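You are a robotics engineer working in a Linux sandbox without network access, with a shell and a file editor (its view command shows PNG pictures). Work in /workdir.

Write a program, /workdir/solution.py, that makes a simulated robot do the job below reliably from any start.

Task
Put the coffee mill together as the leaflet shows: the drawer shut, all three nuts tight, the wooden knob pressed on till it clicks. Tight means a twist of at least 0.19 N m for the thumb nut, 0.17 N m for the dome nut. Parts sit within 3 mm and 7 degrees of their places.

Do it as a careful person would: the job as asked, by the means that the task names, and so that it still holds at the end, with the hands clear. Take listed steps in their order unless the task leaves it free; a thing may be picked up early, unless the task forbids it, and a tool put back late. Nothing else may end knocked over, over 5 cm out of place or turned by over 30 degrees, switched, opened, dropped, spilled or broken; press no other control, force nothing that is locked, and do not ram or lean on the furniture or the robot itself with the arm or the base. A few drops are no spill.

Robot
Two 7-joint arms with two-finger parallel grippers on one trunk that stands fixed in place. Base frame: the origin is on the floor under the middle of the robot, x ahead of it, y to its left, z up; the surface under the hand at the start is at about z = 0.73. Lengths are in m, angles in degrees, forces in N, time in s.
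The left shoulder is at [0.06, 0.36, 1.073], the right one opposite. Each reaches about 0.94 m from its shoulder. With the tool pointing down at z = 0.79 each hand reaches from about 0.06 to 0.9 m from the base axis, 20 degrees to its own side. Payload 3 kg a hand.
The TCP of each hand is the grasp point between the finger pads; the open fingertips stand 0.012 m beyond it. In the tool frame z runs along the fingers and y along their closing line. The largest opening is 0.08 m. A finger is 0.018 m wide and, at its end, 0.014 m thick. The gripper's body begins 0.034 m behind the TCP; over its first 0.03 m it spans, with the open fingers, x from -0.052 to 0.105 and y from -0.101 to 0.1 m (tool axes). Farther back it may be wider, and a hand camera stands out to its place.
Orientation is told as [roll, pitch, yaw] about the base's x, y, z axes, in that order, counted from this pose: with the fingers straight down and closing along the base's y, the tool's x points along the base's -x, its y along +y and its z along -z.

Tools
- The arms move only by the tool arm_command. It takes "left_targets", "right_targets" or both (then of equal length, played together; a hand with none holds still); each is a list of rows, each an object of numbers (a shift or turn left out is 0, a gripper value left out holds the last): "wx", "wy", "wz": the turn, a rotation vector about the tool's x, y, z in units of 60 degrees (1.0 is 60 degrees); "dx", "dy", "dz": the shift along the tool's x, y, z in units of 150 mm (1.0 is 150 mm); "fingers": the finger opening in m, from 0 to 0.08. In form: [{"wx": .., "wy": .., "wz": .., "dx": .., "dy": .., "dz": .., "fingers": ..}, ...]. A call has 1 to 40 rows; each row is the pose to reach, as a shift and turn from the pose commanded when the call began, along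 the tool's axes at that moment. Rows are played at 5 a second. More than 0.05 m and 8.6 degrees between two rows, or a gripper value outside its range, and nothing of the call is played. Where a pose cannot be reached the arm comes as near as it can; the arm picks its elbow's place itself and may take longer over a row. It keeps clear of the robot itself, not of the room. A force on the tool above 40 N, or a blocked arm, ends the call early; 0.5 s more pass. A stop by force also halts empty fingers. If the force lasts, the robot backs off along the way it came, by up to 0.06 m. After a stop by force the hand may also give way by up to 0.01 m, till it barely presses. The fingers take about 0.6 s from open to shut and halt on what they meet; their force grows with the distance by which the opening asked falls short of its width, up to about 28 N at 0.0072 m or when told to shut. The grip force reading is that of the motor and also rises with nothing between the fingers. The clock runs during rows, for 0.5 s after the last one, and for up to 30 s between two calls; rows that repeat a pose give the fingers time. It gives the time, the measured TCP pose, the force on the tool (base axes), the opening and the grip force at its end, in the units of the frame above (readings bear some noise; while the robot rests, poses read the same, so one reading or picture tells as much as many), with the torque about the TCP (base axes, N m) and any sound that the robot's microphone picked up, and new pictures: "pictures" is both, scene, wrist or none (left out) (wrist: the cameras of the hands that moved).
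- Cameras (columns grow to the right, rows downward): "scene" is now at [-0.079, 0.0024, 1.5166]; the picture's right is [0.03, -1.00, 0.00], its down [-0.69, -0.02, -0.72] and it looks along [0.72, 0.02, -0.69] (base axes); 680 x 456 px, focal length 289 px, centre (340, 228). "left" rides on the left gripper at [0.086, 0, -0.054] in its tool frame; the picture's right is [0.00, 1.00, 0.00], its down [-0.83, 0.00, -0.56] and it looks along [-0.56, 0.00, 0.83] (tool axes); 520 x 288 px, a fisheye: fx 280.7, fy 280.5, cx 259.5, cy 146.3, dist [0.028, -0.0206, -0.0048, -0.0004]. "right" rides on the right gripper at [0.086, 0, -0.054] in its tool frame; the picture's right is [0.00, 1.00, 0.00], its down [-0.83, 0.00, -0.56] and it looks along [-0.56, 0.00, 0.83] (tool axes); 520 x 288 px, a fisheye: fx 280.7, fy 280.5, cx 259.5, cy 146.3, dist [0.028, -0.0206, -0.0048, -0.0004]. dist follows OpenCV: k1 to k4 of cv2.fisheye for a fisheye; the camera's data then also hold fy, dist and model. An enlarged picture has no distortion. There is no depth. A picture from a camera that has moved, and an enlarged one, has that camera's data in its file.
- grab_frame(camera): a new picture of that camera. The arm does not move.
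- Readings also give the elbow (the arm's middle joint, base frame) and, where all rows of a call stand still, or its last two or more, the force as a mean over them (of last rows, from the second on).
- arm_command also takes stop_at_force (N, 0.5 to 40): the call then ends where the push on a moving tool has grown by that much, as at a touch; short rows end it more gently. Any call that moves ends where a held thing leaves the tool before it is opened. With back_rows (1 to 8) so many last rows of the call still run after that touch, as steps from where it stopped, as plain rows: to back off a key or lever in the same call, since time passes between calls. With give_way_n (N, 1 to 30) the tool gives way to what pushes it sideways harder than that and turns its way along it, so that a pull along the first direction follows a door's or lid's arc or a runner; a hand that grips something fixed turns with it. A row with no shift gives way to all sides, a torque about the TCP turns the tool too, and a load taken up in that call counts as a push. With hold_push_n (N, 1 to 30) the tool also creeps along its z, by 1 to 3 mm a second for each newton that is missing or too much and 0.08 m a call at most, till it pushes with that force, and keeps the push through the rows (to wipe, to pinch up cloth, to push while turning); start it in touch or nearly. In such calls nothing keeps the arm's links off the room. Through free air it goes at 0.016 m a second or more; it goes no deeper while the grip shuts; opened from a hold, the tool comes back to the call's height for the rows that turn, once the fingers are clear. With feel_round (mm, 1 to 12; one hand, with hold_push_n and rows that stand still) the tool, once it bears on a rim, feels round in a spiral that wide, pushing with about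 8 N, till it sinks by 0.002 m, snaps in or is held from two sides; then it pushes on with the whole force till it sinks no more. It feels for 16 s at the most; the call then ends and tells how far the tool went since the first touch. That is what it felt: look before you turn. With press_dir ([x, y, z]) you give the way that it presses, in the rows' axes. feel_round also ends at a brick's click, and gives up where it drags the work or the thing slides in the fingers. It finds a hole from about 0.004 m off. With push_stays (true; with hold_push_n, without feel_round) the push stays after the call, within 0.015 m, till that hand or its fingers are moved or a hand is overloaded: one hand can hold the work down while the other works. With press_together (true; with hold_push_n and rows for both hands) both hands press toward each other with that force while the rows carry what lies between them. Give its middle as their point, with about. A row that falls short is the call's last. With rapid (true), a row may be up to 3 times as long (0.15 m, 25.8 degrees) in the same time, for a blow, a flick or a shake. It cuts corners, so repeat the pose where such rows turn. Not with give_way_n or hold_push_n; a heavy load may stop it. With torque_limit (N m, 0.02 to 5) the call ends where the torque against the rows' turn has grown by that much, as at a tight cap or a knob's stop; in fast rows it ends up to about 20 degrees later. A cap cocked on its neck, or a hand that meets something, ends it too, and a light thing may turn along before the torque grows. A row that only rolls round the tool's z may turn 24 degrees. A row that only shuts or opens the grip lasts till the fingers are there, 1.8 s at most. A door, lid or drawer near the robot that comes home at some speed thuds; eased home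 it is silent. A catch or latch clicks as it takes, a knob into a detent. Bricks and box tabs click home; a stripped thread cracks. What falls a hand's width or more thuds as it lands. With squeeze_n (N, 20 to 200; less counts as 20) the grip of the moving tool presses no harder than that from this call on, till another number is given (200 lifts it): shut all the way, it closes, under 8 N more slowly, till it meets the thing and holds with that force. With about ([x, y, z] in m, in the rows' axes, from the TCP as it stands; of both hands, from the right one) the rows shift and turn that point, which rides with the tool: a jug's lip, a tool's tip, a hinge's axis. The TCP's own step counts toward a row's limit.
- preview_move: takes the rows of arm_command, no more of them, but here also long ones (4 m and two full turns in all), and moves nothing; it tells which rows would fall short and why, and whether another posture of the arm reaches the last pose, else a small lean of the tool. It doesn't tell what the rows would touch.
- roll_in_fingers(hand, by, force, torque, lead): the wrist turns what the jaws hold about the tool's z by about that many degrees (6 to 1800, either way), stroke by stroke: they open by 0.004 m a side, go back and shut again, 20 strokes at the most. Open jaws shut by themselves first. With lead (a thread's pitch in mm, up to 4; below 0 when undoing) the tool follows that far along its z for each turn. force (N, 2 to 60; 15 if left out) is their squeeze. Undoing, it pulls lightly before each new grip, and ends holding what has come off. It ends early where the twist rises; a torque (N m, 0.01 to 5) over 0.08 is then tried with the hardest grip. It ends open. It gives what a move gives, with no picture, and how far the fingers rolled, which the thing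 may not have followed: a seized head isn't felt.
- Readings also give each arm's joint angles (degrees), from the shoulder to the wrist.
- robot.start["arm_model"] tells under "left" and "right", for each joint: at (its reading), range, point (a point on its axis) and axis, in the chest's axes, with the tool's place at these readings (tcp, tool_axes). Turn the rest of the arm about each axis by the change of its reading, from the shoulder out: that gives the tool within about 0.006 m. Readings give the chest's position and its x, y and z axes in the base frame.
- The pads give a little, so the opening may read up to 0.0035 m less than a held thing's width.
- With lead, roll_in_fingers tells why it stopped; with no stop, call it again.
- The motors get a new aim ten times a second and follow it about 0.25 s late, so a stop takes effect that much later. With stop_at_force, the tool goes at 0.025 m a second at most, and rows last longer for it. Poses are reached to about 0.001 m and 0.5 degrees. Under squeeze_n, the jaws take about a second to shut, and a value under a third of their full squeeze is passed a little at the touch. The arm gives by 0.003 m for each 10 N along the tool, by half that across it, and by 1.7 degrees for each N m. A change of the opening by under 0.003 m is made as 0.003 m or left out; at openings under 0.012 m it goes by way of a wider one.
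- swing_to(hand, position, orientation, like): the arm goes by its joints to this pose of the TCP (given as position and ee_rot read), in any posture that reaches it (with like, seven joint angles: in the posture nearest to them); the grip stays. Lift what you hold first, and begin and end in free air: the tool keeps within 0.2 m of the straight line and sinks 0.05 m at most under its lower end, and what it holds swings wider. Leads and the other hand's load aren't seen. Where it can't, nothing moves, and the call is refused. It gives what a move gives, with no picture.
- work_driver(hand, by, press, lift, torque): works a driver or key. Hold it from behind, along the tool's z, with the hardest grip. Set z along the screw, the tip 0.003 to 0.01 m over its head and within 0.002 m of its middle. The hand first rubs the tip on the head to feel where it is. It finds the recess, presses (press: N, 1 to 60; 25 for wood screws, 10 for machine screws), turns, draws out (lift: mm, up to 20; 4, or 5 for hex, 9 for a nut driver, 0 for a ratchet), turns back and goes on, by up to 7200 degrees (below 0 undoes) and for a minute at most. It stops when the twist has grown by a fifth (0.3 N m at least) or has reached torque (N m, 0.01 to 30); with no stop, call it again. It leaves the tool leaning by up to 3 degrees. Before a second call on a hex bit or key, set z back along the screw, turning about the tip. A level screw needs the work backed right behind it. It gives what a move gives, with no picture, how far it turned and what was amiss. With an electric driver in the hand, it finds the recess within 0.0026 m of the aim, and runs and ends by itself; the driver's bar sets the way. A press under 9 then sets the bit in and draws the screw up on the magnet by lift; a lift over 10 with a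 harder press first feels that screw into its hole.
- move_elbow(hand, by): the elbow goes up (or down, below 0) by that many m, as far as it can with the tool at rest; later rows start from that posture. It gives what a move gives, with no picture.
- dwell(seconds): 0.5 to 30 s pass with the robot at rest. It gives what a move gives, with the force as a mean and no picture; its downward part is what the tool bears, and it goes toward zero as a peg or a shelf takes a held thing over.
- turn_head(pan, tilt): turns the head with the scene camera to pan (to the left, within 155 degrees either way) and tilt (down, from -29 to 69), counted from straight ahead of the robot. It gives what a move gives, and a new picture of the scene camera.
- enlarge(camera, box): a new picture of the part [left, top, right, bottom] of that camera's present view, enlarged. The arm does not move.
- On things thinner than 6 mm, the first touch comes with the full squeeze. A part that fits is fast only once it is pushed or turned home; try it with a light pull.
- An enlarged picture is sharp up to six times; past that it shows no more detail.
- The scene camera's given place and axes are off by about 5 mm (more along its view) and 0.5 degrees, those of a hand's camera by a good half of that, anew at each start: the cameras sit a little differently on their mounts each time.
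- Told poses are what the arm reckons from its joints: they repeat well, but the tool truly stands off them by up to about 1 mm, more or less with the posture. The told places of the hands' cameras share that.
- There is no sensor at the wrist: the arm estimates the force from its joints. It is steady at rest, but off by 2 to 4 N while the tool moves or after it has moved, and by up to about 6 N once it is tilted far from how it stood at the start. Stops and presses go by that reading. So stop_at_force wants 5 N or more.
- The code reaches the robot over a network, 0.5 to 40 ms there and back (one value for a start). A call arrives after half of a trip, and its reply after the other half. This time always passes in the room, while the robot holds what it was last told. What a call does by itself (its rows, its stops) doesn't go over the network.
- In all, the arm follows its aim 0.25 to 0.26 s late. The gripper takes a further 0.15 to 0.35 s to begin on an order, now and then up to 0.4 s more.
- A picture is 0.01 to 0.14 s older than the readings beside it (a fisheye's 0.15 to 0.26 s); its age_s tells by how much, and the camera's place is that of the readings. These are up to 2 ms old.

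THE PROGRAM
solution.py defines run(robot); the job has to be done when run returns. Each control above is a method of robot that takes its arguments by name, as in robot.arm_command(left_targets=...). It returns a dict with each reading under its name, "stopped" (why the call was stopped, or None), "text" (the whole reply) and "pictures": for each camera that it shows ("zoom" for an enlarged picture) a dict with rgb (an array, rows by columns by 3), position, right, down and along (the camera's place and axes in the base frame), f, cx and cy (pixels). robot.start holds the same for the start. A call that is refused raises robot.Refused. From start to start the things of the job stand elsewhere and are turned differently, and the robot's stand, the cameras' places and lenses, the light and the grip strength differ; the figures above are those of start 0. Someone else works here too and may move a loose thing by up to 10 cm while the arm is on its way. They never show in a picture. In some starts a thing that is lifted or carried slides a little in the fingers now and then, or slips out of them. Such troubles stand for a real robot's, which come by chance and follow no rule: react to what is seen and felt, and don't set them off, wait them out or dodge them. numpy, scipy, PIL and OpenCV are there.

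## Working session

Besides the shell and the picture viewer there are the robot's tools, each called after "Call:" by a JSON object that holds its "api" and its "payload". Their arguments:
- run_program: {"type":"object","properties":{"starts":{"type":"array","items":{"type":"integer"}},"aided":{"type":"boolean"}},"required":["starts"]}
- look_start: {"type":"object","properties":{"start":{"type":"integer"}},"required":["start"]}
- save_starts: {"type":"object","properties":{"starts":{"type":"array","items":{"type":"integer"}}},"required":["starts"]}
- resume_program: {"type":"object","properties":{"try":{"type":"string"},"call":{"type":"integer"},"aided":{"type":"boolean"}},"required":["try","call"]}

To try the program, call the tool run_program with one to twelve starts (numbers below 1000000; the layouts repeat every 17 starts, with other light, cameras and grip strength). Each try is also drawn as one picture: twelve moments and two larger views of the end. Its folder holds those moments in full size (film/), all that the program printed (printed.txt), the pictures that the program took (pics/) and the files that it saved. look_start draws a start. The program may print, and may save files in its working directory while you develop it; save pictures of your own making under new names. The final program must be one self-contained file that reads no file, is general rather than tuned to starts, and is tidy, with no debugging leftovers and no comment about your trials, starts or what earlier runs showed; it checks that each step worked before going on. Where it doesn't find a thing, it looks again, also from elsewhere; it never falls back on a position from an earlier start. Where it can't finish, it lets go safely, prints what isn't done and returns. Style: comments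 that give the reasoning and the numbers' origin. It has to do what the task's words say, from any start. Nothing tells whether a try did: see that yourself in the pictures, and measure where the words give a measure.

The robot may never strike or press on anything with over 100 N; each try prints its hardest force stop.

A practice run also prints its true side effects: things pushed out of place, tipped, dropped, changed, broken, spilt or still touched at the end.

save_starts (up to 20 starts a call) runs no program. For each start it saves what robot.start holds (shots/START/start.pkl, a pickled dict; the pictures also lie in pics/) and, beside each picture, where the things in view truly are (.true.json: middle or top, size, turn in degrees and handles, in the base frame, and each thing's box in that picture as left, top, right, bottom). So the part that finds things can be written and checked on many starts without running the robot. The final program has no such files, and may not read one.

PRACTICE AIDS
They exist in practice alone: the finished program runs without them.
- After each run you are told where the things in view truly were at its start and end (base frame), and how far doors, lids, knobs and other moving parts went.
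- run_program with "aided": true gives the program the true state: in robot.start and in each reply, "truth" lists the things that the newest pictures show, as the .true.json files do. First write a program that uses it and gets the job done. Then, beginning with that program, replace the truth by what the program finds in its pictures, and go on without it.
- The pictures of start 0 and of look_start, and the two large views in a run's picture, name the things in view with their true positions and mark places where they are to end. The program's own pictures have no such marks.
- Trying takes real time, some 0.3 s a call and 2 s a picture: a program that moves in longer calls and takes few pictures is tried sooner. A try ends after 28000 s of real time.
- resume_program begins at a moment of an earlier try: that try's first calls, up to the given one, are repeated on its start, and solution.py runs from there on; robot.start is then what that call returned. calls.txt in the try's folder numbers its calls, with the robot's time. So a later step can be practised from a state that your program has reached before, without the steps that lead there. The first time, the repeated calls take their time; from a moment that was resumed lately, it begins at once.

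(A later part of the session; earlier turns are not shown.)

```bash
cd /workdir; cat src/00_head.py src/10_geom.py src/20_parts.py
```

```text
import cv2
import numpy as np
from scipy.optimize import least_squares
from scipy.spatial.transform import Rotation

MM = 0.001
UP = np.array([0.0, 0.0, 1.0])


# ------------------------------------------------------------------ geometry

def turn(vector):
    """Rotation matrix of a rotation vector in degrees."""
    return Rotation.from_rotvec(np.asarray(vector, float), degrees=True).as_matrix()


def yawed(angle):
    return turn(UP * angle)


def turn_vector(matrix):
    return Rotation.from_matrix(matrix).as_rotvec(degrees=True)


def wrap(angle, period=360.0):
    return (angle + period / 2) % period - period / 2


def unit(vector):
    return vector / np.maximum(np.linalg.norm(vector, axis=-1, keepdims=True), 1e-12)


def heading(vector):
    return np.degrees(np.arctan2(vector[1], vector[0]))


def flat(vector):
    """Length of a vector as seen from above."""
    return float(np.hypot(vector[0], vector[1]))


def grid(*axes):
    """Every combination of the values along the axes, a row each."""
    return np.stack(np.meshgrid(*axes, indexing="ij"), axis=-1).reshape(-1, len(axes))


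class Pose:
    """A frame: its origin p and its axes R (columns), in the frame it is given in."""

    def __init__(self, p=(0, 0, 0), R=None):
        self.p = np.array(p, float)
        self.R = np.eye(3) if R is None else np.array(R, float)

    def __matmul__(self, other):
        return Pose(self.at(other.p), self.R @ other.R)

    def at(self, points):
        return np.asarray(points, float) @ self.R.T + self.p

    def local(self, points):
        return (np.asarray(points, float) - self.p) @ self.R

    def inverse(self):
        return Pose(-self.R.T @ self.p, self.R.T)

    def shifted(self, shift):
        return Pose(self.p + shift, self.R)

    def raised(self, height):
        return self.shifted(UP * height)

    def nudged(self, change):
        """Shifted by change[:3] and turned about its origin by change[3:] degrees."""
        return Pose(self.p + change[:3], turn(change[3:]) @ self.R)

    def swung(self, vector, pivot):
        """Turned about the point pivot."""
        R = turn(vector)
        return Pose(pivot + R @ (self.p - pivot), R @ self.R)

    @property
    def yaw(self):
        return heading(self.R[:, 0])

    @property
    def tilt(self):
        return float(np.degrees(np.arccos(np.clip(self.R[2, 2], -1, 1))))


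def upright(p, yaw=0.0):
    return Pose(p, yawed(yaw))


# -------------------------------------------------------------- solid models
# A part is a list of simple bodies, added or cut away in turn, in mm. They give
# the edges that a camera should see and tell which of them are hidden.

SKIN = 0.2  # mm; a ray that only grazes a body is not hidden by it


class Round:
    """A turned body: rows of (z, radius), from the bottom up.

    rims: the rows that show as sharp circles (all if None).
    """

    def __init__(self, rows, at=(0, 0), rims=None, cut=False, frame=None, outline=True):
        self.z, self.r = np.array(rows, float).T
        self.rims = range(len(rows)) if rims is None else rims
        self.cut, self.outline = cut, outline and not cut
        self.frame = frame or Pose([at[0], at[1], 0])

    def inside(self, points):
        x, y, z = self.frame.local(points).T
        skin = -SKIN if self.cut else SKIN
        within = (z > self.z[0] + skin) & (z < self.z[-1] - skin)
        return within & (np.hypot(x, y) < np.interp(z, self.z, self.r) - skin)

    def edges(self, eye, spacing):
        eye = self.frame.local(eye)
        points, tangents = [np.zeros((0, 3))], [np.zeros((0, 3))]
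        # Outward normals (radial, upward) of the foot, the flanks and the top.
        faces = np.vstack([(0, -1), np.c_[np.diff(self.z), -np.diff(self.r)], (0, 1)])
        for k in range(len(self.z)) if self.outline else self.rims:
            count = 2 * int(max(4, np.pi * round(self.r[k]) / spacing))
            a = np.arange(count) * 2 * np.pi / count
            if k not in self.rims:  # a soft bend shows only where one of its faces is turned away
                sight = np.c_[eye[0] * np.cos(a) + eye[1] * np.sin(a) - self.r[k], 0 * a + eye[2] - self.z[k]]
                a = a[(sight @ faces[k]) * (sight @ faces[k + 1]) < 0]
            points.append(np.c_[self.r[k] * np.cos(a), self.r[k] * np.sin(a), 0 * a + self.z[k]])
            tangents.append(np.c_[-np.sin(a), np.cos(a), 0 * a])
        for k in range(len(self.z) - 1 if self.outline else 0):
            dz, dr = self.z[k + 1] - self.z[k], self.r[k + 1] - self.r[k]
            if dz < 0.05:
                continue
            count = int(max(1, round(np.hypot(dz, dr)) / spacing))
            s = (np.arange(count) + 0.5) / count
            z, r = self.z[k] + s * dz, self.r[k] + s * dr
            # The outline is where the surface normal is square to the line of sight.
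            cosine = (r + dr / dz * (eye[2] - z)) / max(flat(eye), 1e-6)
            z, r, off = (v[abs(cosine) < 1] for v in (z, r, np.arccos(np.clip(cosine, -1, 1))))
            for a in np.radians(heading(eye)) + off, np.radians(heading(eye)) - off:
                points.append(np.c_[r * np.cos(a), r * np.sin(a), z])
                normal = np.c_[np.cos(a), np.sin(a), np.full(len(a), -dr / dz)]
                tangents.append(unit(np.cross(normal, eye - points[-1])))
        return self.frame.at(np.vstack(points)), np.vstack(tangents) @ self.frame.R.T


class Prism:
    """A convex polygon (anticlockwise) drawn up from z0 to z1.

    show: its sharp edges - b(ottom), t(op), u(pright); sides: which sides have them.
    """

    def __init__(self, corners, z0, z1, show="btu", sides=None, cut=False):
        self.corners = np.array(corners, float)
        self.steps = np.roll(self.corners, -1, axis=0) - self.corners
        self.z0, self.z1, self.show, self.cut = z0, z1, show, cut
        self.sides = range(len(corners)) if sides is None else sides

    def inside(self, points):
        skin = -SKIN if self.cut else SKIN
        outward = unit(np.c_[self.steps[:, 1], -self.steps[:, 0]])
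        beyond = points[:, :2] @ outward.T - np.sum(self.corners * outward, axis=1)
        return (beyond < -skin).all(axis=1) & (points[:, 2] > self.z0 + skin) & (points[:, 2] < self.z1 - skin)

    def edges(self, eye, spacing):
        lines = []
        for k in self.sides:
            corner, step = self.corners[k], self.steps[k]
            lines += [((*corner, z), (*step, 0)) for key, z in (("b", self.z0), ("t", self.z1)) if key in self.show]
            lines += [((*corner, self.z0), (0, 0, self.z1 - self.z0))] * ("u" in self.show)
        points, tangents = [np.zeros((0, 3))], [np.zeros((0, 3))]
        for start, step in np.array(lines, float):
            count = int(max(2, round(np.linalg.norm(step)) / spacing))
            points.append(start + np.outer((np.arange(count) + 0.5) / count, step))
            tangents.append(np.tile(unit(step), (count, 1)))
        return np.vstack(points), np.vstack(tangents)


def box(x0, x1, y0, y1, z0, z1, **options):
    return Prism([(x0, y0), (x1, y0), (x1, y1), (x0, y1)], z0, z1, **options)


def slab(half, z0, z1, **options):
    return box(-half, half, -half, half, z0, z1, **options)


def bore(radius, z0, z1, **options):
    return Round([(z0, radius), (z1, radius)], cut=True, **options)


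class Shape:
    """spacing: mm between the edge points that stand for it."""

    def __init__(self, spacing, *bodies):
        self.spacing, self.bodies = spacing, bodies
        corners = self.edges(np.array([1.0, 0.0, 0.0]))[0]
        self.low, self.high = corners.min(axis=0), corners.max(axis=0)
        self.middle = (self.low + self.high) / 2
        self.radius = float(np.linalg.norm(corners - self.middle, axis=1).max())
        self.girth = float(np.linalg.norm(corners[:, :2], axis=1).max())  # about its z axis
        self.round = self.girth < 1.1 * min(*self.high[:2], *-self.low[:2])
        self.hull = corners[::max(1, len(corners) // 150)]

    def distance(self, points):
        """From the points to the box or cylinder round the shape; below 0 inside it."""
        beyond = np.maximum(self.low - points, points - self.high)
        if self.round:
            beyond = np.stack([np.linalg.norm(points[..., :2], axis=-1) - self.girth, beyond[..., 2]], axis=-1)
        return np.linalg.norm(np.maximum(beyond, 0), axis=-1) + np.minimum(beyond.max(axis=-1), 0)

    def edges(self, eye, thin=1.0):
        found = [body.edges(eye / MM, self.spacing * thin) for body in self.bodies]
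        return np.vstack([f[0] for f in found]) * MM, np.vstack([f[1] for f in found])

    def inside(self, points):
        solid = np.zeros(len(points), bool)
        for body in self.bodies:
            solid = solid & ~body.inside(points / MM) if body.cut else solid | body.inside(points / MM)
        return solid

    def hides(self, points, eye):
        """Which of the points the shape hides from the eye (all in its own frame)."""
        rays = eye - points
        # The stretch of each ray that lies in the box round the shape, probed at 60 places.
        with np.errstate(divide="ignore", invalid="ignore"):
            ends = (np.array([self.low - MM, self.high + MM])[:, None] - points) / rays
        first = np.maximum(ends.min(axis=0).max(axis=1), 0.6 * MM / np.linalg.norm(rays, axis=1))
        last = np.minimum(ends.max(axis=0).min(axis=1), 1)
        hidden = first < last
        if hidden.any():
            along = np.linspace(first[hidden], last[hidden], 60).T
            probes = points[hidden, None] + along[..., None] * rays[hidden, None]
            hidden[hidden] = self.inside(probes.reshape(-1, 3)).reshape(along.shape).any(axis=1)
        return hidden


# ------------------------------------------------------------------ the parts
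# Sizes in mm, measured in enlarged pictures. Each frame has its origin in the middle
# of the part's foot, z up, as the part stands on the table and later in the mill.

STUDS = {"near": (-50.0, 50.0), "far": (50.0, -50.0)}  # the case's x runs from front to back
STUD = [(85, 3), (100, 3), (101, 2)]
CRANK_THROW = 92.4
EAR = 70.7  # half the studs' diagonal

CASE = Shape(
    3.0,
    slab(73.5, 0.6, 7, show="b"),
    slab(64.8, 10, 76.5, show="u"),
    slab(69, 76.5, 84.7, show="bt"),
    box(-64.8, 57, -55, 55, 10, 54, cut=True, show="tu", sides=[0, 3]),
    bore(21.9, 76.5, 85.1, rims=[1]),
    *(Round(STUD, at, rims=[2]) for at in STUDS.values()))

# The drawer's origin is behind its front panel, x pointing into the case.
DRAWER = Shape(
    2.5,
    box(0, 114.1, -54.35, 54.35, 0, 38, sides=[0, 1, 2]),
    box(-7.9, 0, -58.8, 58.8, 0, 45.5),
    box(0, 109.1, -49.35, 49.35, 4, 38, cut=True, show="t", sides=[0, 1, 2]),
    Round([(0, 4.7), (9, 4.7), (9, 8.6), (16.6, 8.6)], rims=[], frame=Pose([-7.9, 0, 23.4], turn([0, -90, 0]))))

RING_BURR = Shape(1.5, Round([(0, 21), (16, 21), (16, 26.85), (24, 26.85)], rims=[0, 3]), bore(17.8, 0, 24, rims=[1]))

CONE_BURR = Shape(
    1.0,
    Round([(0, 15.2), (4, 15.2), (25.5, 8), (25.5, 5), (95, 5), (96, 4.1)], rims=[0, 2]),
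    slab(3.1, 96, 103.3, show="tu"),
    Round([(103.3, 2.5), (113, 2.5), (114, 1.5)], rims=[2]))

# The hopper's x runs along the bridge, its y along the ears.
HOPPER = Shape(
    1.5,
    Round([(0, 34), (9, 34), (9, 24.7), (20, 32.6), (24, 33.8), (42, 39.1)], rims=[0, 1, 5]),
    Round([(12, 20), (42, 36.45)], cut=True, rims=[1]),
    box(-10.9, 10.9, -EAR, EAR, 0, 4.9, show="bt", sides=[1, 3]),
    *(Round([(0, 10.9), (4.9, 10.9)], (0, y), rims=[]) for y in (-EAR, EAR)),
    *(bore(3.5, 0, 4.9, at=(0, y), rims=[1]) for y in (-EAR, EAR)),
    Prism([(-38.4, -6), (-3, -15.2), (3, -15.2), (38.4, -6), (38.4, 6), (3, 15.2), (-3, 15.2), (-38.4, 6)],
          42, 47, show="t"),
    bore(8.05, 42, 47, rims=[1]))

THUMB_NUT = Shape(0.8, Round([(0, 6.7), (12.5, 6.7), (12.5, 12.3), (22, 12.3)], rims=[0, 2, 3]))
BUSH = Shape(0.8, Round([(0, 7.25), (5, 7.25), (5, 11), (13, 11)], rims=[0, 2, 3]), bore(5.27, 0, 13, rims=[1]))
SETTING_RING = Shape(1.0, Round([(0, 17.1), (8, 17.1)]), bore(5.27, 0, 8, rims=[1]))
COLLAR = Shape(0.7, Round([(0, 9), (10, 9)]), bore(5.27, 0, 10, rims=[1]))

# The crank's origin is under its square hole, the pin toward -y.
CRANK = Shape(
    1.2,
    Round([(0, 10.4), (8.3, 10.4)], rims=[]),
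    Prism([(-9.3, -5.5), (-5.7, -97), (-2.9, -100.7), (2.9, -100.7), (5.7, -97), (9.3, -5.5)],
          0, 8.3, show="bt", sides=range(5)),
    slab(3.43, 0, 8.3, cut=True, show="t"),
    Round([(8.3, 3.9), (25, 3.9), (26.3, 2.8)], (0, -CRANK_THROW), rims=[2]))

DOME_NUT = Shape(0.8, Round([(0, 8), (7.8, 8), (7.8, 12.3), (17.6, 12.3), (21.5, 7.1), (23, 2)], rims=[0, 2, 3]))
KNOB = Shape(1.0, Round([(0.3, 8.75), (8, 8.75), (12, 9.5), (17, 11.4), (22, 13.3), (27, 14.2), (32, 13.8),
                         (36, 12.3), (39, 9), (40, 4)], rims=[0]))

TURNED = (RING_BURR, THUMB_NUT, BUSH, SETTING_RING, COLLAR, DOME_NUT, KNOB)  # the same from all sides


def gripper_shape(gap):
    """Palm and fingers in the hand's frame, a little oversize: they only serve to mask what they hide."""
    half = gap / 2 / MM - 0.5
    fingers = [box(-11, 11, *sorted((side * half, side * (half + thick))), low, high)
               for side in (1, -1) for thick, low, high in ((16, -13, 8), (28, 8, 34))]
    return Shape(8.0, box(-20, 20, -101, 101, 33, 60), *fingers)
```

```bash
cd /workdir; cat src/30_view.py src/40_fit.py
```

```text
# ------------------------------------------------------------------ pictures

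def told_camera(picture):
    u, _, v = np.linalg.svd(np.column_stack([picture[key] for key in ("right", "down", "along")]))
    return Pose(picture["position"], u @ v)


class View:
    """An enlarged (so undistorted) picture with its camera's pose.

    screens: (shape, pose) of things that may stand in front of what is sought.
    """

    def __init__(self, picture, camera, screens=()):
        self.rgb, self.camera = picture["rgb"], camera
        self.f, self.centre = picture["f"], np.array([picture["cx"], picture["cy"]])
        self.screens = list(screens)
        # Logarithms make edges as strong in shade as in light. Steel mirrors the table
        # and differs from it more in hue than in brightness, so hue counts double.
        r, g, b = cv2.split(np.log(self.rgb.astype(np.float32) + 12))
        self.tones = cv2.merge([(r + g + b) / 3, 2 * (r - g), 1.2 * (b - g)])
        self.smoothed, self.maps = {}, {}

    def project(self, points):
        seen = self.camera.local(points)
        return self.centre + self.f * seen[..., :2] / seen[..., 2:] - 0.5

    def ground(self, pixels, z):
        """Where the rays through these pixels meet the level z."""
        rays = (np.asarray(pixels, float) + 0.5 - self.centre) / self.f
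        rays = np.concatenate([rays, np.ones_like(rays[..., :1])], axis=-1) @ self.camera.R.T
        return self.camera.p + rays * ((z - self.camera.p[2]) / rays[..., 2:])

    def scale(self, point):
        """Pixels to the metre at a point."""
        return self.f / self.camera.local(point)[2]

    def holds(self, pixels, border=3):
        return np.all((pixels > border) & (pixels < np.array(self.rgb.shape[1::-1]) - 1 - border), axis=-1)

    def sample(self, pixels, blur):
        blur = max(1.0, round(blur * 2) / 2)
        if blur not in self.smoothed:
            self.smoothed[blur] = cv2.GaussianBlur(self.tones, (0, 0), blur)
        return cv2.remap(self.smoothed[blur], pixels.astype(np.float32), None, cv2.INTER_LINEAR,
                         borderMode=cv2.BORDER_REPLICATE)

    def outline(self, shape, pose, thin=1.0):
        """The shape's edges that show here: points in its frame, their pixels and normals."""
        eye = pose.local(self.camera.p)
        points, tangents = shape.edges(eye, thin)
        shown = self.holds(self.project(pose.at(points)))
        shown[shown] = ~shape.hides(points[shown], eye)
        for other, place in self.screens:
            if other is not shape:
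                shown[shown] = ~other.hides(place.local(pose.at(points[shown])), place.local(self.camera.p))
        points, tangents = points[shown], tangents[shown]
        pixels = self.project(pose.at(points))
        way = unit(self.project(pose.at(points + 0.1 * MM * tangents)) - pixels)
        return points, pixels, np.c_[-way[:, 1], way[:, 0]]

    def find_edges(self, pixels, normals, reach, blur):
        """The likeliest edge along each normal: its offset in pixels and its strength."""
        steps = np.arange(-np.ceil(reach) - 2, np.ceil(reach) + 3)
        lines = pixels[:, None] + steps[:, None] * normals[:, None]
        aside = 1.5 * blur * np.c_[normals[:, 1], -normals[:, 0]][:, None]
        profile = sum(self.sample(lines + k * aside, blur) for k in (-1, 0, 1)) / 3
        slope = np.linalg.norm(profile[:, 2:] - profile[:, :-2], axis=2) * blur
        left, mid, right = slope[:, :-2], slope[:, 1:-1], slope[:, 2:]
        steps = steps[2:-2]
        merit = np.sqrt(mid) * (mid >= left) * (mid > right) * np.exp(-(steps / reach) ** 2)
        rows, best = np.arange(len(pixels)), merit.argmax(axis=1)
        left, mid, right = left[rows, best], mid[rows, best], right[rows, best]
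        between = 0.5 * (right - left) / np.maximum(2 * mid - left - right, 1e-6)
        return steps[best] + np.clip(between, -0.5, 0.5), mid * (merit[rows, best] > 0)

    def edge_maps(self, slack):
        """For 8 directions of its normal: how surely (0 to 1) an edge runs within `slack` pixels."""
        slack = int(max(1, round(slack)))
        if slack not in self.maps:
            blur = 1 + slack / 4
            smooth = cv2.GaussianBlur(self.tones, (0, 0), blur)
            dx, dy = (cv2.Sobel(smooth, cv2.CV_32F, k, 1 - k, scale=blur / 4) for k in (1, 0))
            slopes = [np.linalg.norm(dx * float(np.cos(a)) + dy * float(np.sin(a)), axis=2)
                      for a in np.arange(8) * np.pi / 8]
            disc = cv2.getStructuringElement(cv2.MORPH_ELLIPSE, (2 * slack + 1,) * 2)
            # An edge is steep across and level along; 0.08 is that of steel on the table.
            maps = [np.clip((slopes[k] - 1.5 * slopes[k - 4]) / 0.08, 0, 1) for k in range(8)]
            self.maps[slack] = np.stack([cv2.dilate(np.sqrt(m), disc) for m in maps])
        return self.maps[slack]

    def match(self, shape, pose, shifts, slack):
        """How well the shape's outline lies on edges (0 to 1), for each of these shifts of it."""
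        points, _, normals = self.outline(shape, pose, thin=max(1.0, shape.radius / MM / shape.spacing / 12))
        if len(points) < 12:
            return np.zeros(len(shifts))
        maps = self.edge_maps(slack * self.scale(pose.at(shape.middle)))
        ways = np.round(np.arctan2(normals[:, 1], normals[:, 0]) * 8 / np.pi).astype(int) % 8
        pixels = np.round(self.project(pose.at(points) + shifts[:, None])).astype(int)
        seen = self.holds(pixels, 0)
        pixels[~seen] = 0
        return (maps[ways, pixels[..., 1], pixels[..., 0]] * seen).mean(axis=1)


# ------------------------------------------------------------- fitting models

class Fit:
    """pose: where the shape is; support: in each view, the share of its edges found there."""

    def __init__(self, pose, support, mount):
        self.pose, self.support, self.mount = pose, support, mount


def fit_shape(views, shape, pose, spread, reach, mount_spread=(0,) * 6):
    """Moves a shape till its edges lie on those of the pictures.

    spread: how far the pose may be off (x, y, z in mm, three turns in degrees; 0 holds it).
    reach: mm within which edges are first sought; it narrows to 0.4 mm.
    mount_spread: the same for the camera on its mount, which is then fitted too.
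    """
    spread = np.r_[spread, mount_spread].astype(float)
    cameras = [view.camera for view in views]
    moved, mount, support = np.zeros(12), Pose(), [0.0] * len(views)
    rounds = int(np.ceil(np.log(max(reach, 0.4) / 0.4) / np.log(1.5)))
    for reach in [reach, *np.geomspace(reach, 0.4, rounds + 1)]:
        slopes, gaps, weights, owners = [], [], [], []
        for k, view in enumerate(views):
            view.camera = cameras[k] @ mount
            points, pixels, normals = view.outline(shape, pose)
            if len(points) < 8:
                continue
            points = pose.at(points)
            seen = view.camera.local(points)
            scale = view.f / seen[:, 2] * MM
            fine = scale.mean()
            offset, strength = view.find_edges(pixels, normals, max(reach * fine, 2.5), max(reach * fine / 6, 1))
            # How far each edge point goes along its normal for each mm or degree of change.
            pull = np.c_[normals, -np.sum(normals * seen[:, :2], axis=1) / seen[:, 2]]
            push = pull @ view.camera.R.T
            slopes.append(np.c_[push, np.radians(np.cross((points - pose.p) / MM, push)),
                                -pull, -np.radians(np.cross(seen / MM, pull))])
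            gaps.append(offset / scale)
            # Grain makes edges up to 0.015 strong. A picture counts as 30 points good to a pixel.
            weights.append(np.clip((strength - 0.015) / 0.08, 0, 1) * min(1, 30 / len(points)) * min(fine, 16) ** 2)
            owners.append(np.c_[np.full(len(points), k), strength, np.maximum(0.3, 1.5 / scale)])
        if not slopes:
            break
        slopes, gaps, weights = np.vstack(slopes) * spread, np.concatenate(gaps), np.concatenate(weights)
        step = np.zeros(12)
        for _ in range(8):
            trust = weights / (1 + ((slopes @ step - gaps) / max(0.12, reach / 4)) ** 2)
            step = np.linalg.solve(slopes.T @ (slopes * trust[:, None]) + np.eye(12), slopes.T @ (trust * gaps) - moved)
        moved += step
        change = step * spread * np.tile([MM, MM, MM, 1, 1, 1], 2)
        pose, mount = pose.nudged(change[:6]), mount @ Pose().nudged(change[6:])
        owner, strength, near = np.vstack(owners).T
        found = (abs(slopes @ step - gaps) < near) & (strength > 0.025)
        support = [float(found[owner == k].mean()) if (owner == k).any() else 0.0 for k in range(len(views))]
    for view, camera in zip(views, cameras):
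        view.camera = camera
    return Fit(pose, support, mount)
```

```bash
cd /workdir; cat src/50_hand.py src/60_bench.py src/70_handling.py
```

```text
# ------------------------------------------------------------------ the hands
# A hand's frame is the tool's turned upside down: at the TCP, x away from the
# camera, y along the closing line, z up the fingers. Upright, it is the base's frame yawed.

TO_TOOL = np.array([-1.0, 1.0, -1.0])
FINGERTIPS = 12 * MM  # beyond the TCP


def lattice(x0, x1, y0, y1, z0, z1):
    """Points in a box (mm), near enough to each other that no part fits between them."""
    return grid(*(np.linspace(a, b, int(np.ceil(abs(b - a) / 14)) + 1) for a, b in ((x0, x1), (y0, y1), (z0, z1)))) * MM


# The palm, the box on its front and the camera, as the other hand's camera sees them.
HAND_BODY = np.vstack([lattice(-20, 20, -101, 101, 34, 48), lattice(-26, 26, -101, 101, 62, 90),
                       lattice(28, 52, -20, 20, 44, 84), lattice(-108, -70, -14, 14, 42, 84)])


def hand_points(gap):
    half = gap / 2 / MM
    fingers = [lattice(-10, 10, side * half, side * (half + thick), low, high)
               for side in (1, -1) for thick, low, high in ((14, -12, 8), (26, 20, 34))]
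    return np.vstack([HAND_BODY, *fingers])


class Link:
    """The robot, with its latest readings."""

    def __init__(self, robot):
        self.robot, self.readings = robot, robot.start

    def call(self, name, **arguments):
        reply = getattr(self.robot, name)(**arguments)
        if "clock" in reply:
            self.readings = reply
        return reply


def stance(point, yaw, lean=0.0):
    """A hand's pose; lean tips the fingers forward, away from the camera."""
    return Pose(point, yawed(yaw) @ turn([0, -lean, 0]))


class Hand:
    def __init__(self, link, side):
        self.link, self.side = link, side
        self.outward = 1 if side == "left" else -1
        self.shoulder = np.array([0.06, 0.36 * self.outward, 1.073])
        picture = link.robot.start["pictures"][side]
        self.lens = picture
        self.eye = self.told_eye = self.pose.inverse() @ told_camera(picture)
        self.aim = self.pose  # the pose last commanded, from which rows are counted
        self.load = None  # (shape, pose in the hand's frame) of what it holds

    def read(self, name):
        return self.link.readings[f"{self.side}_{name}"]

    @property
    def pose(self):
        return Pose(self.read("position"), Rotation.from_euler("xyz", self.read("ee_rot"), degrees=True).as_matrix())

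    @property
    def gap(self):
        return self.read("finger_gap")

    @property
    def force(self):
        return np.array(self.read("contact_force"))

    def unwound(self, yaw):
        """The yaw within the full turn whose middle is that of the last joint, 70 degrees inward."""
        middle = -70 * self.outward
        return middle + wrap(yaw - middle)

    def split(self, pose):
        """An orientation as a yaw followed by a tilt."""
        tilt = unit(np.cross(UP, pose.R[:, 2])) * pose.tilt
        return self.unwound(heading((turn(-tilt) @ pose.R)[:, 0])), tilt

    def between(self, start, goal, stride):
        """Poses from start to goal, well within a row's limits of 50 mm and 8.6 degrees."""
        (yaw0, tilt0), (yaw1, tilt1) = self.split(start), self.split(goal)
        swing = np.hypot(yaw1 - yaw0, np.linalg.norm(tilt1 - tilt0))
        count = int(max(1, np.ceil(np.linalg.norm(goal.p - start.p) / stride), np.ceil(swing / 7.5)))
        return [Pose(start.p + s * (goal.p - start.p),
                     turn(tilt0 + s * (tilt1 - tilt0)) @ yawed(yaw0 + s * (yaw1 - yaw0)))
                for s in np.arange(1, count + 1) / count]

    def rows(self, poses, fingers=None):
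        back, rows = self.aim.inverse(), []
        for pose in poses:
            step = back @ pose
            values = np.r_[step.p * TO_TOOL / 0.15, turn_vector(step.R) * TO_TOOL / 60]
            rows.append(dict(zip(("dx", "dy", "dz", "wx", "wy", "wz"), map(float, values))))
            if fingers is not None:
                rows[-1]["fingers"] = float(fingers)
        return rows

    def go(self, *goals, stride=40 * MM, rest=0, fingers=None, **options):
        """Through the goals, then `rest` rows at the last one. Tells whether nothing stopped it."""
        poses, start = [], self.aim
        for goal in goals:
            poses += self.between(start, goal, stride)
            start = goal
        poses += [start] * rest
        while poses:
            batch, poses = poses[:40], poses[40:]
            reply = self.link.call("arm_command", **{self.side + "_targets": self.rows(batch, fingers)}, **options)
            self.aim = batch[-1]
            # A stop, a pose out of reach and a steady push all leave the aim where the hand is.
            if reply["stopped"] or "hold_push_n" in options or self.miss(self.aim)[0] > 6 * MM:
                self.aim = self.pose
            if reply["stopped"]:
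                return False
        return True

    def trim(self, goal, point=(0, 0, 0), within=0.3 * MM):
        """Brings a point of the hand (given in its frame) to where the goal puts it, seen from above.

        The joints stick and then slip past their aim by a few tenths of a mm, so only
        part of the error is taken out at a time.
        """
        for _ in range(5):
            error = self.pose.at(point) - goal.at(point)
            if flat(error) < within:
                break
            self.aim = self.aim.shifted(0.6 * error * [1, 1, 0])
            self.go(goal, rest=1)

    def set_fingers(self, gap, rows=5, **options):
        return self.go(rest=rows, fingers=gap, **options)

    def miss(self, goal):
        """How far the hand is from a pose: m and degrees."""
        return (float(np.linalg.norm(goal.p - self.pose.p)),
                float(np.linalg.norm(turn_vector(goal.R @ self.pose.R.T))))

    def fisheye(self, points):
        seen = (self.pose @ self.eye).local(points)
        aside = np.linalg.norm(seen[:, :2], axis=1, keepdims=True)
        angle = np.minimum(np.arctan2(aside, seen[:, 2:]), 1.2)
        angle = angle * np.polyval([*self.lens["dist"][::-1], 1], angle ** 2)
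        lens = self.lens
        return [lens["cx"], lens["cy"]] + [lens["f"], lens["fy"]] * angle * seen[:, :2] / np.maximum(aside, 1e-9)

    def look(self, middle, radius, screens=()):
        """An enlarged view of a ball of space. The hand must have rested: pictures lag by 0.26 s."""
        size = np.array(self.lens["rgb"].shape[1::-1])
        pixel = self.fisheye(np.array([middle]))[0]
        # Past six times (a box of 48 pixels) an enlargement gains nothing.
        half = np.clip(self.lens["f"] * radius / np.linalg.norm(middle - self.pose.at(self.eye.p)), 24, 190)
        pixel = np.clip(pixel, 12, size - 12)
        corners = np.clip([pixel - half, pixel + half], 0, size).round().astype(int)
        picture = self.link.call("enlarge", camera=self.side, box=corners.ravel().tolist())["pictures"]["zoom"]
        # The camera's axes come with more digits than the hand's angles.
        hand = Pose(self.pose.p, told_camera(picture).R @ self.told_eye.R.T)
        own = [(gripper_shape(self.gap), Pose())] + [self.load] * bool(self.load)
        return View(picture, hand @ self.eye, [*screens, *((shape, hand @ pose) for shape, pose in own)])


# ------------------------------------------------------------------ the bench

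TABLE = 0.73
TABLE_FRONT = 0.53  # x of its edge
# An upright hand reaches 0.80 m from under its shoulder; what counts is the wrist, 0.19 m up the tool.
REACH, WRIST = 0.775, 0.19


class Trouble(Exception):
    """A step that cannot be finished."""


class Part:
    """grip: the TCP's place in its frame (mm); width: between the pads there (mm).

    across: the yaws in its frame at which a hand can take it (None if any).
    """

    def __init__(self, name, shape, grip, width, across=None):
        self.name, self.shape, self.across = name, shape, across
        self.grip, self.width = np.array(grip) * MM, width * MM
        self.pose = None
        self.held = self.fitted = False

    @property
    def middle(self):
        return self.pose.at(self.shape.middle)

    @property
    def top(self):
        return float(self.pose.at(self.shape.hull)[:, 2].max())


def reaches(hand, pose, slack=0.0):
    wrist = pose.at(UP * WRIST)
    # The wall at the table's right end stops the forearm if the wrist goes past y = -0.45.
    return (flat(wrist - hand.shoulder) < REACH + slack and wrist[1] > -0.45
            and abs(wrap(hand.split(pose)[0] + 70 * hand.outward)) <= 150)


class Bench:
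    """Where the parts are, and how much room they leave."""

    def __init__(self):
        # The fingertips end 12 mm under the TCP: 1.5 mm over the table, or 1 mm over a shoulder.
        self.case = Part("case", CASE, (0, -44.5, 89), 49, across=[0])
        self.drawer = Part("drawer", DRAWER, (28, 51.85, 36), 5, across=[0])
        self.ring_burr = Part("ring burr", RING_BURR, (0, 0, 29.5), 53.7)
        self.cone_burr = Part("cone burr", CONE_BURR, (0, 0, 88), 10)
        self.hopper = Part("hopper", HOPPER, (0, 0, 50), 30.4, across=[0, 180])
        self.thumb_nuts = [Part("thumb nut", THUMB_NUT, (0, 0, 23), 24.8) for _ in STUDS]
        self.bush = Part("brass bush", BUSH, (0, 0, 18.5), 22)
        self.setting_ring = Part("setting ring", SETTING_RING, (0, 0, 13.5), 34)
        self.collar = Part("steel collar", COLLAR, (0, 0, 13.5), 18)
        self.crank = Part("crank", CRANK, (0, -22, 13.5), 17.6, across=[0, 180])
        self.dome_nut = Part("dome nut", DOME_NUT, (0, 0, 17), 24.4)
        self.knob = Part("wooden knob", KNOB, (0, 0, 30), 28.2)
        self.parts = [self.case, self.drawer, self.ring_burr, self.cone_burr, self.hopper, *self.thumb_nuts,
                      self.bush, self.setting_ring, self.collar, self.crank, self.dome_nut, self.knob]

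    def standing(self, skip=()):
        return [part for part in self.parts if part.pose and not part.held and part not in skip]

    def screens(self, skip=()):
        return [(part.shape, part.pose) for part in self.standing(skip)]

    def room(self, points, skip=()):
        """The least distance from the points to a part."""
        return min((float(part.shape.distance(part.pose.local(points)).min()) for part in self.standing(skip)),
                   default=1.0)

    def hand_room(self, hand, poses, gap, skip=()):
        """The least room round a hand and its load at these poses."""
        points = hand_points(gap)
        if hand.load:
            points = np.vstack([points, hand.load[1].at(hand.load[0].hull)])
        over_table = min(pose.at(HAND_BODY)[:, 2].min() for pose in poses) - TABLE
        return min(over_table, self.room(np.vstack([pose.at(points) for pose in poses]), skip))

    def travel(self, hand, goal, rest=0, fingers=None):
        """Up, across and down, no higher than it takes to pass 15 mm clear of everything."""
        gap = max(hand.gap, fingers or 0)
        for level in max(hand.aim.p[2], goal.p[2]) + np.arange(0, 0.25, 0.015):
            start, end = (pose.raised(level - pose.p[2]) for pose in (hand.aim, goal))
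            if self.hand_room(hand, [start, *hand.between(start, end, 20 * MM)], gap) > 15 * MM:
                break
        if start.p[2] > hand.aim.p[2] + MM and not hand.go(start):
            raise Trouble("a hand met something on its way up")
        if not hand.go(end, goal, rest=rest, fingers=fingers) or hand.miss(goal)[0] > 6 * MM:
            raise Trouble("a hand did not get where it was sent")

    def park(self, hand):
        self.travel(hand, stance([0.48, 0.33 * hand.outward, 1.0], 0))


# ------------------------------------------------------- measuring and taking

LOOK_REST = 4  # rows at rest before a picture: the arm lags by 0.26 s, and so does the camera
SURE = 0.55  # share of a part's edges that must show for it to count as found
MOUNT_SPREAD = (3, 3, 4, 0.4, 0.4, 0.4)


class Handler:
    def __init__(self, robot):
        self.link = Link(robot)
        self.left, self.right = Hand(self.link, "left"), Hand(self.link, "right")
        self.bench = Bench()

    def sight(self, hand, part, margin=6 * MM):
        return hand.look(part.middle, part.shape.radius + margin, self.bench.screens([part]))

    def hover(self, hand, point, least):
        """The lowest level, from `least` up, at which the hand can turn right round over a point."""
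        for level in least + np.arange(0, 0.2, 0.005):
            poses = [stance([*point[:2], level], yaw) for yaw in range(0, 360, 20)]
            if self.bench.hand_room(hand, poses, hand.gap) > 12 * MM:
                break
        return level

    def calibrate(self, hand, part):
        """Finds how the camera sits on its mount, from views of one part from all round, near and far."""
        views = []
        level = self.hover(hand, part.middle, part.top + 25 * MM)
        for yaw, back, aside, up in ((-60, 0, 0, 0), (30, 25, 30, 0), (120, 0, 0, 0), (200, 25, -30, 0), (70, 30, 0, 80)):
            turned = stance([*part.middle[:2], level + up * MM], -yaw * hand.outward)
            self.bench.travel(hand, turned @ Pose([back * MM, aside * MM, 0]), rest=LOOK_REST)
            views.append(self.sight(hand, part, 12 * MM))
        spread = (8, 8, 0, 0.1, 0.1, 0 if part.shape.round else 3)
        fit = fit_shape(views, part.shape, part.pose, spread, 6, MOUNT_SPREAD)
        if min(fit.support) < SURE:
            raise Trouble(f"the {part.name} did not stay in sight")
        part.pose, hand.eye = upright(fit.pose.p, fit.pose.yaw), hand.eye @ fit.mount

    def measure(self, hand, part, stations, fingers=None, reach=4):
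        """Fits a part that stands level to views from these stations. Tells whether it was there."""
        views = []
        for station in stations:
            self.bench.travel(hand, station, rest=LOOK_REST, fingers=fingers)
            views.append(self.sight(hand, part))
        spread = (reach, reach, 0.5, 0, 0, 0 if part.shape in TURNED else reach)
        fit = fit_shape(views, part.shape, part.pose, spread, reach)
        if min(fit.support) > SURE:
            part.pose = fit.pose
        return min(fit.support) > SURE

    def both_sides(self, hand, point, level, yaw):
        """Two stations over a point, half a turn apart, where the camera's errors cancel; the last at yaw."""
        yaw, middle = hand.unwound(yaw), -70 * hand.outward
        other = np.clip(yaw - 180 * np.sign(yaw - middle + 0.1), middle - 145, middle + 145)
        return [stance([*point[:2], level], angle) for angle in (other, yaw)]

    def grips(self, hand, part, leans):
        """The hand's poses on a part, the roomiest first."""
        opening, found = opening_for(part), []
        radial = heading(part.pose.p - hand.shoulder)
        yaws = radial + np.arange(0, 360, 15) if part.across is None else part.pose.yaw + np.array(part.across)
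        for lean in leans:
            for yaw in yaws:
                grip = stance(part.pose.at(part.grip), yaw, lean)
                # Leaning, a corner of the fingertip hangs lower than its end did.
                grip = grip.raised(max(0, TABLE + 1.5 * MM - grip.at(hand_points(0))[:, 2].min()))
                if reaches(hand, grip):
                    room = self.bench.hand_room(hand, [grip, grip.raised(30 * MM)], opening, [part])
                    strain = abs(wrap(yaw + 25 * hand.outward)) * 0.02 * MM + abs(lean) * 0.1 * MM
                    found.append((min(room, 15 * MM) - strain, room, grip))
        return [grip for _, room, grip in sorted(found, key=lambda row: -row[0]) if room > 4 * MM]

    def in_hand(self, hand, part):
        """Where the camera sees the held part, in the hand's frame; None if it is not there."""
        shape, held = hand.load
        view = hand.look((hand.pose @ held).at(shape.middle), shape.radius + 8 * MM, self.bench.screens())
        view.camera, view.screens = hand.eye, [(other, hand.pose.inverse() @ pose) for other, pose in view.screens]
        spread = (1, 1, 1, 1, 2, 0 if shape in TURNED else 2)
        fits = [fit_shape([view], shape, held, spread, 1.5)]
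        # Between flat pads a part can slide in x and z, and swing about the closing line.
        shifts = grid(np.arange(-10, 11), [0], np.arange(-14, 5)) * MM
        starts = []
        for pitch in np.arange(-15, 16, 3 if shape.radius < 30 * MM else 1.5):
            swung = held.swung([0, pitch, 0], np.zeros(3))
            scores = view.match(shape, swung, shifts, 0.5 * MM)
            starts.append((scores.max(), swung.shifted(shifts[scores.argmax()])))
        for _, start in sorted(starts, key=lambda row: -row[0])[:2]:
            fits.append(fit_shape([view], shape, start, spread, 1.5))
        fit = max(fits, key=lambda fit: fit.support[0] + 0.03 * (fit is fits[0]))
        return fit.pose if fit.support[0] > SURE else None

    def take(self, hand, part, leans=(0,)):
        """Measures a part, grips it and lifts it 15 mm."""
        opening = opening_for(part)
        grip = self.grips(hand, part, leans)[0]
        if grip.tilt < 1:
            level = self.hover(hand, part.middle, part.top + 30 * MM)
            stations = self.both_sides(hand, part.middle, level, grip.yaw)
        else:
            stations = [grip.raised(part.top + 70 * MM - grip.p[2])]
        before = part.pose
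        if not self.measure(hand, part, stations, opening):
            raise Trouble("not there")
        grip = part.pose @ before.inverse() @ grip
        near = grip.raised(part.top + 20 * MM - grip.p[2])
        self.bench.travel(hand, near, rest=LOOK_REST)
        check = fit_shape([self.sight(hand, part)], part.shape, part.pose, (2, 2, 0, 0, 0, 0), 2)
        if check.support[0] < SURE:
            raise Trouble("gone")
        hand.go(grip, stride=5 * MM, stop_at_force=8)
        hand.trim(grip)
        hand.set_fingers(0.0, 6)
        held = hand.pose.inverse() @ part.pose
        # The jaws draw the part to their middle.
        held = held.shifted([0, -held.at(part.grip)[1], 0])
        part.held, hand.load = True, (part.shape, held)
        hand.go(grip.raised(15 * MM), stride=8 * MM, rest=LOOK_REST)
        hand.seen = self.in_hand(hand, part)

    def let_go(self, hand, part, opening=None):
        part.pose, part.held, hand.load = hand.pose @ hand.load[1], False, None
        hand.set_fingers(opening or opening_for(part), 4)


def opening_for(part):
    return min(0.08, part.width + {HOPPER: 6, CASE: 11}.get(part.shape, 16) * MM)
```

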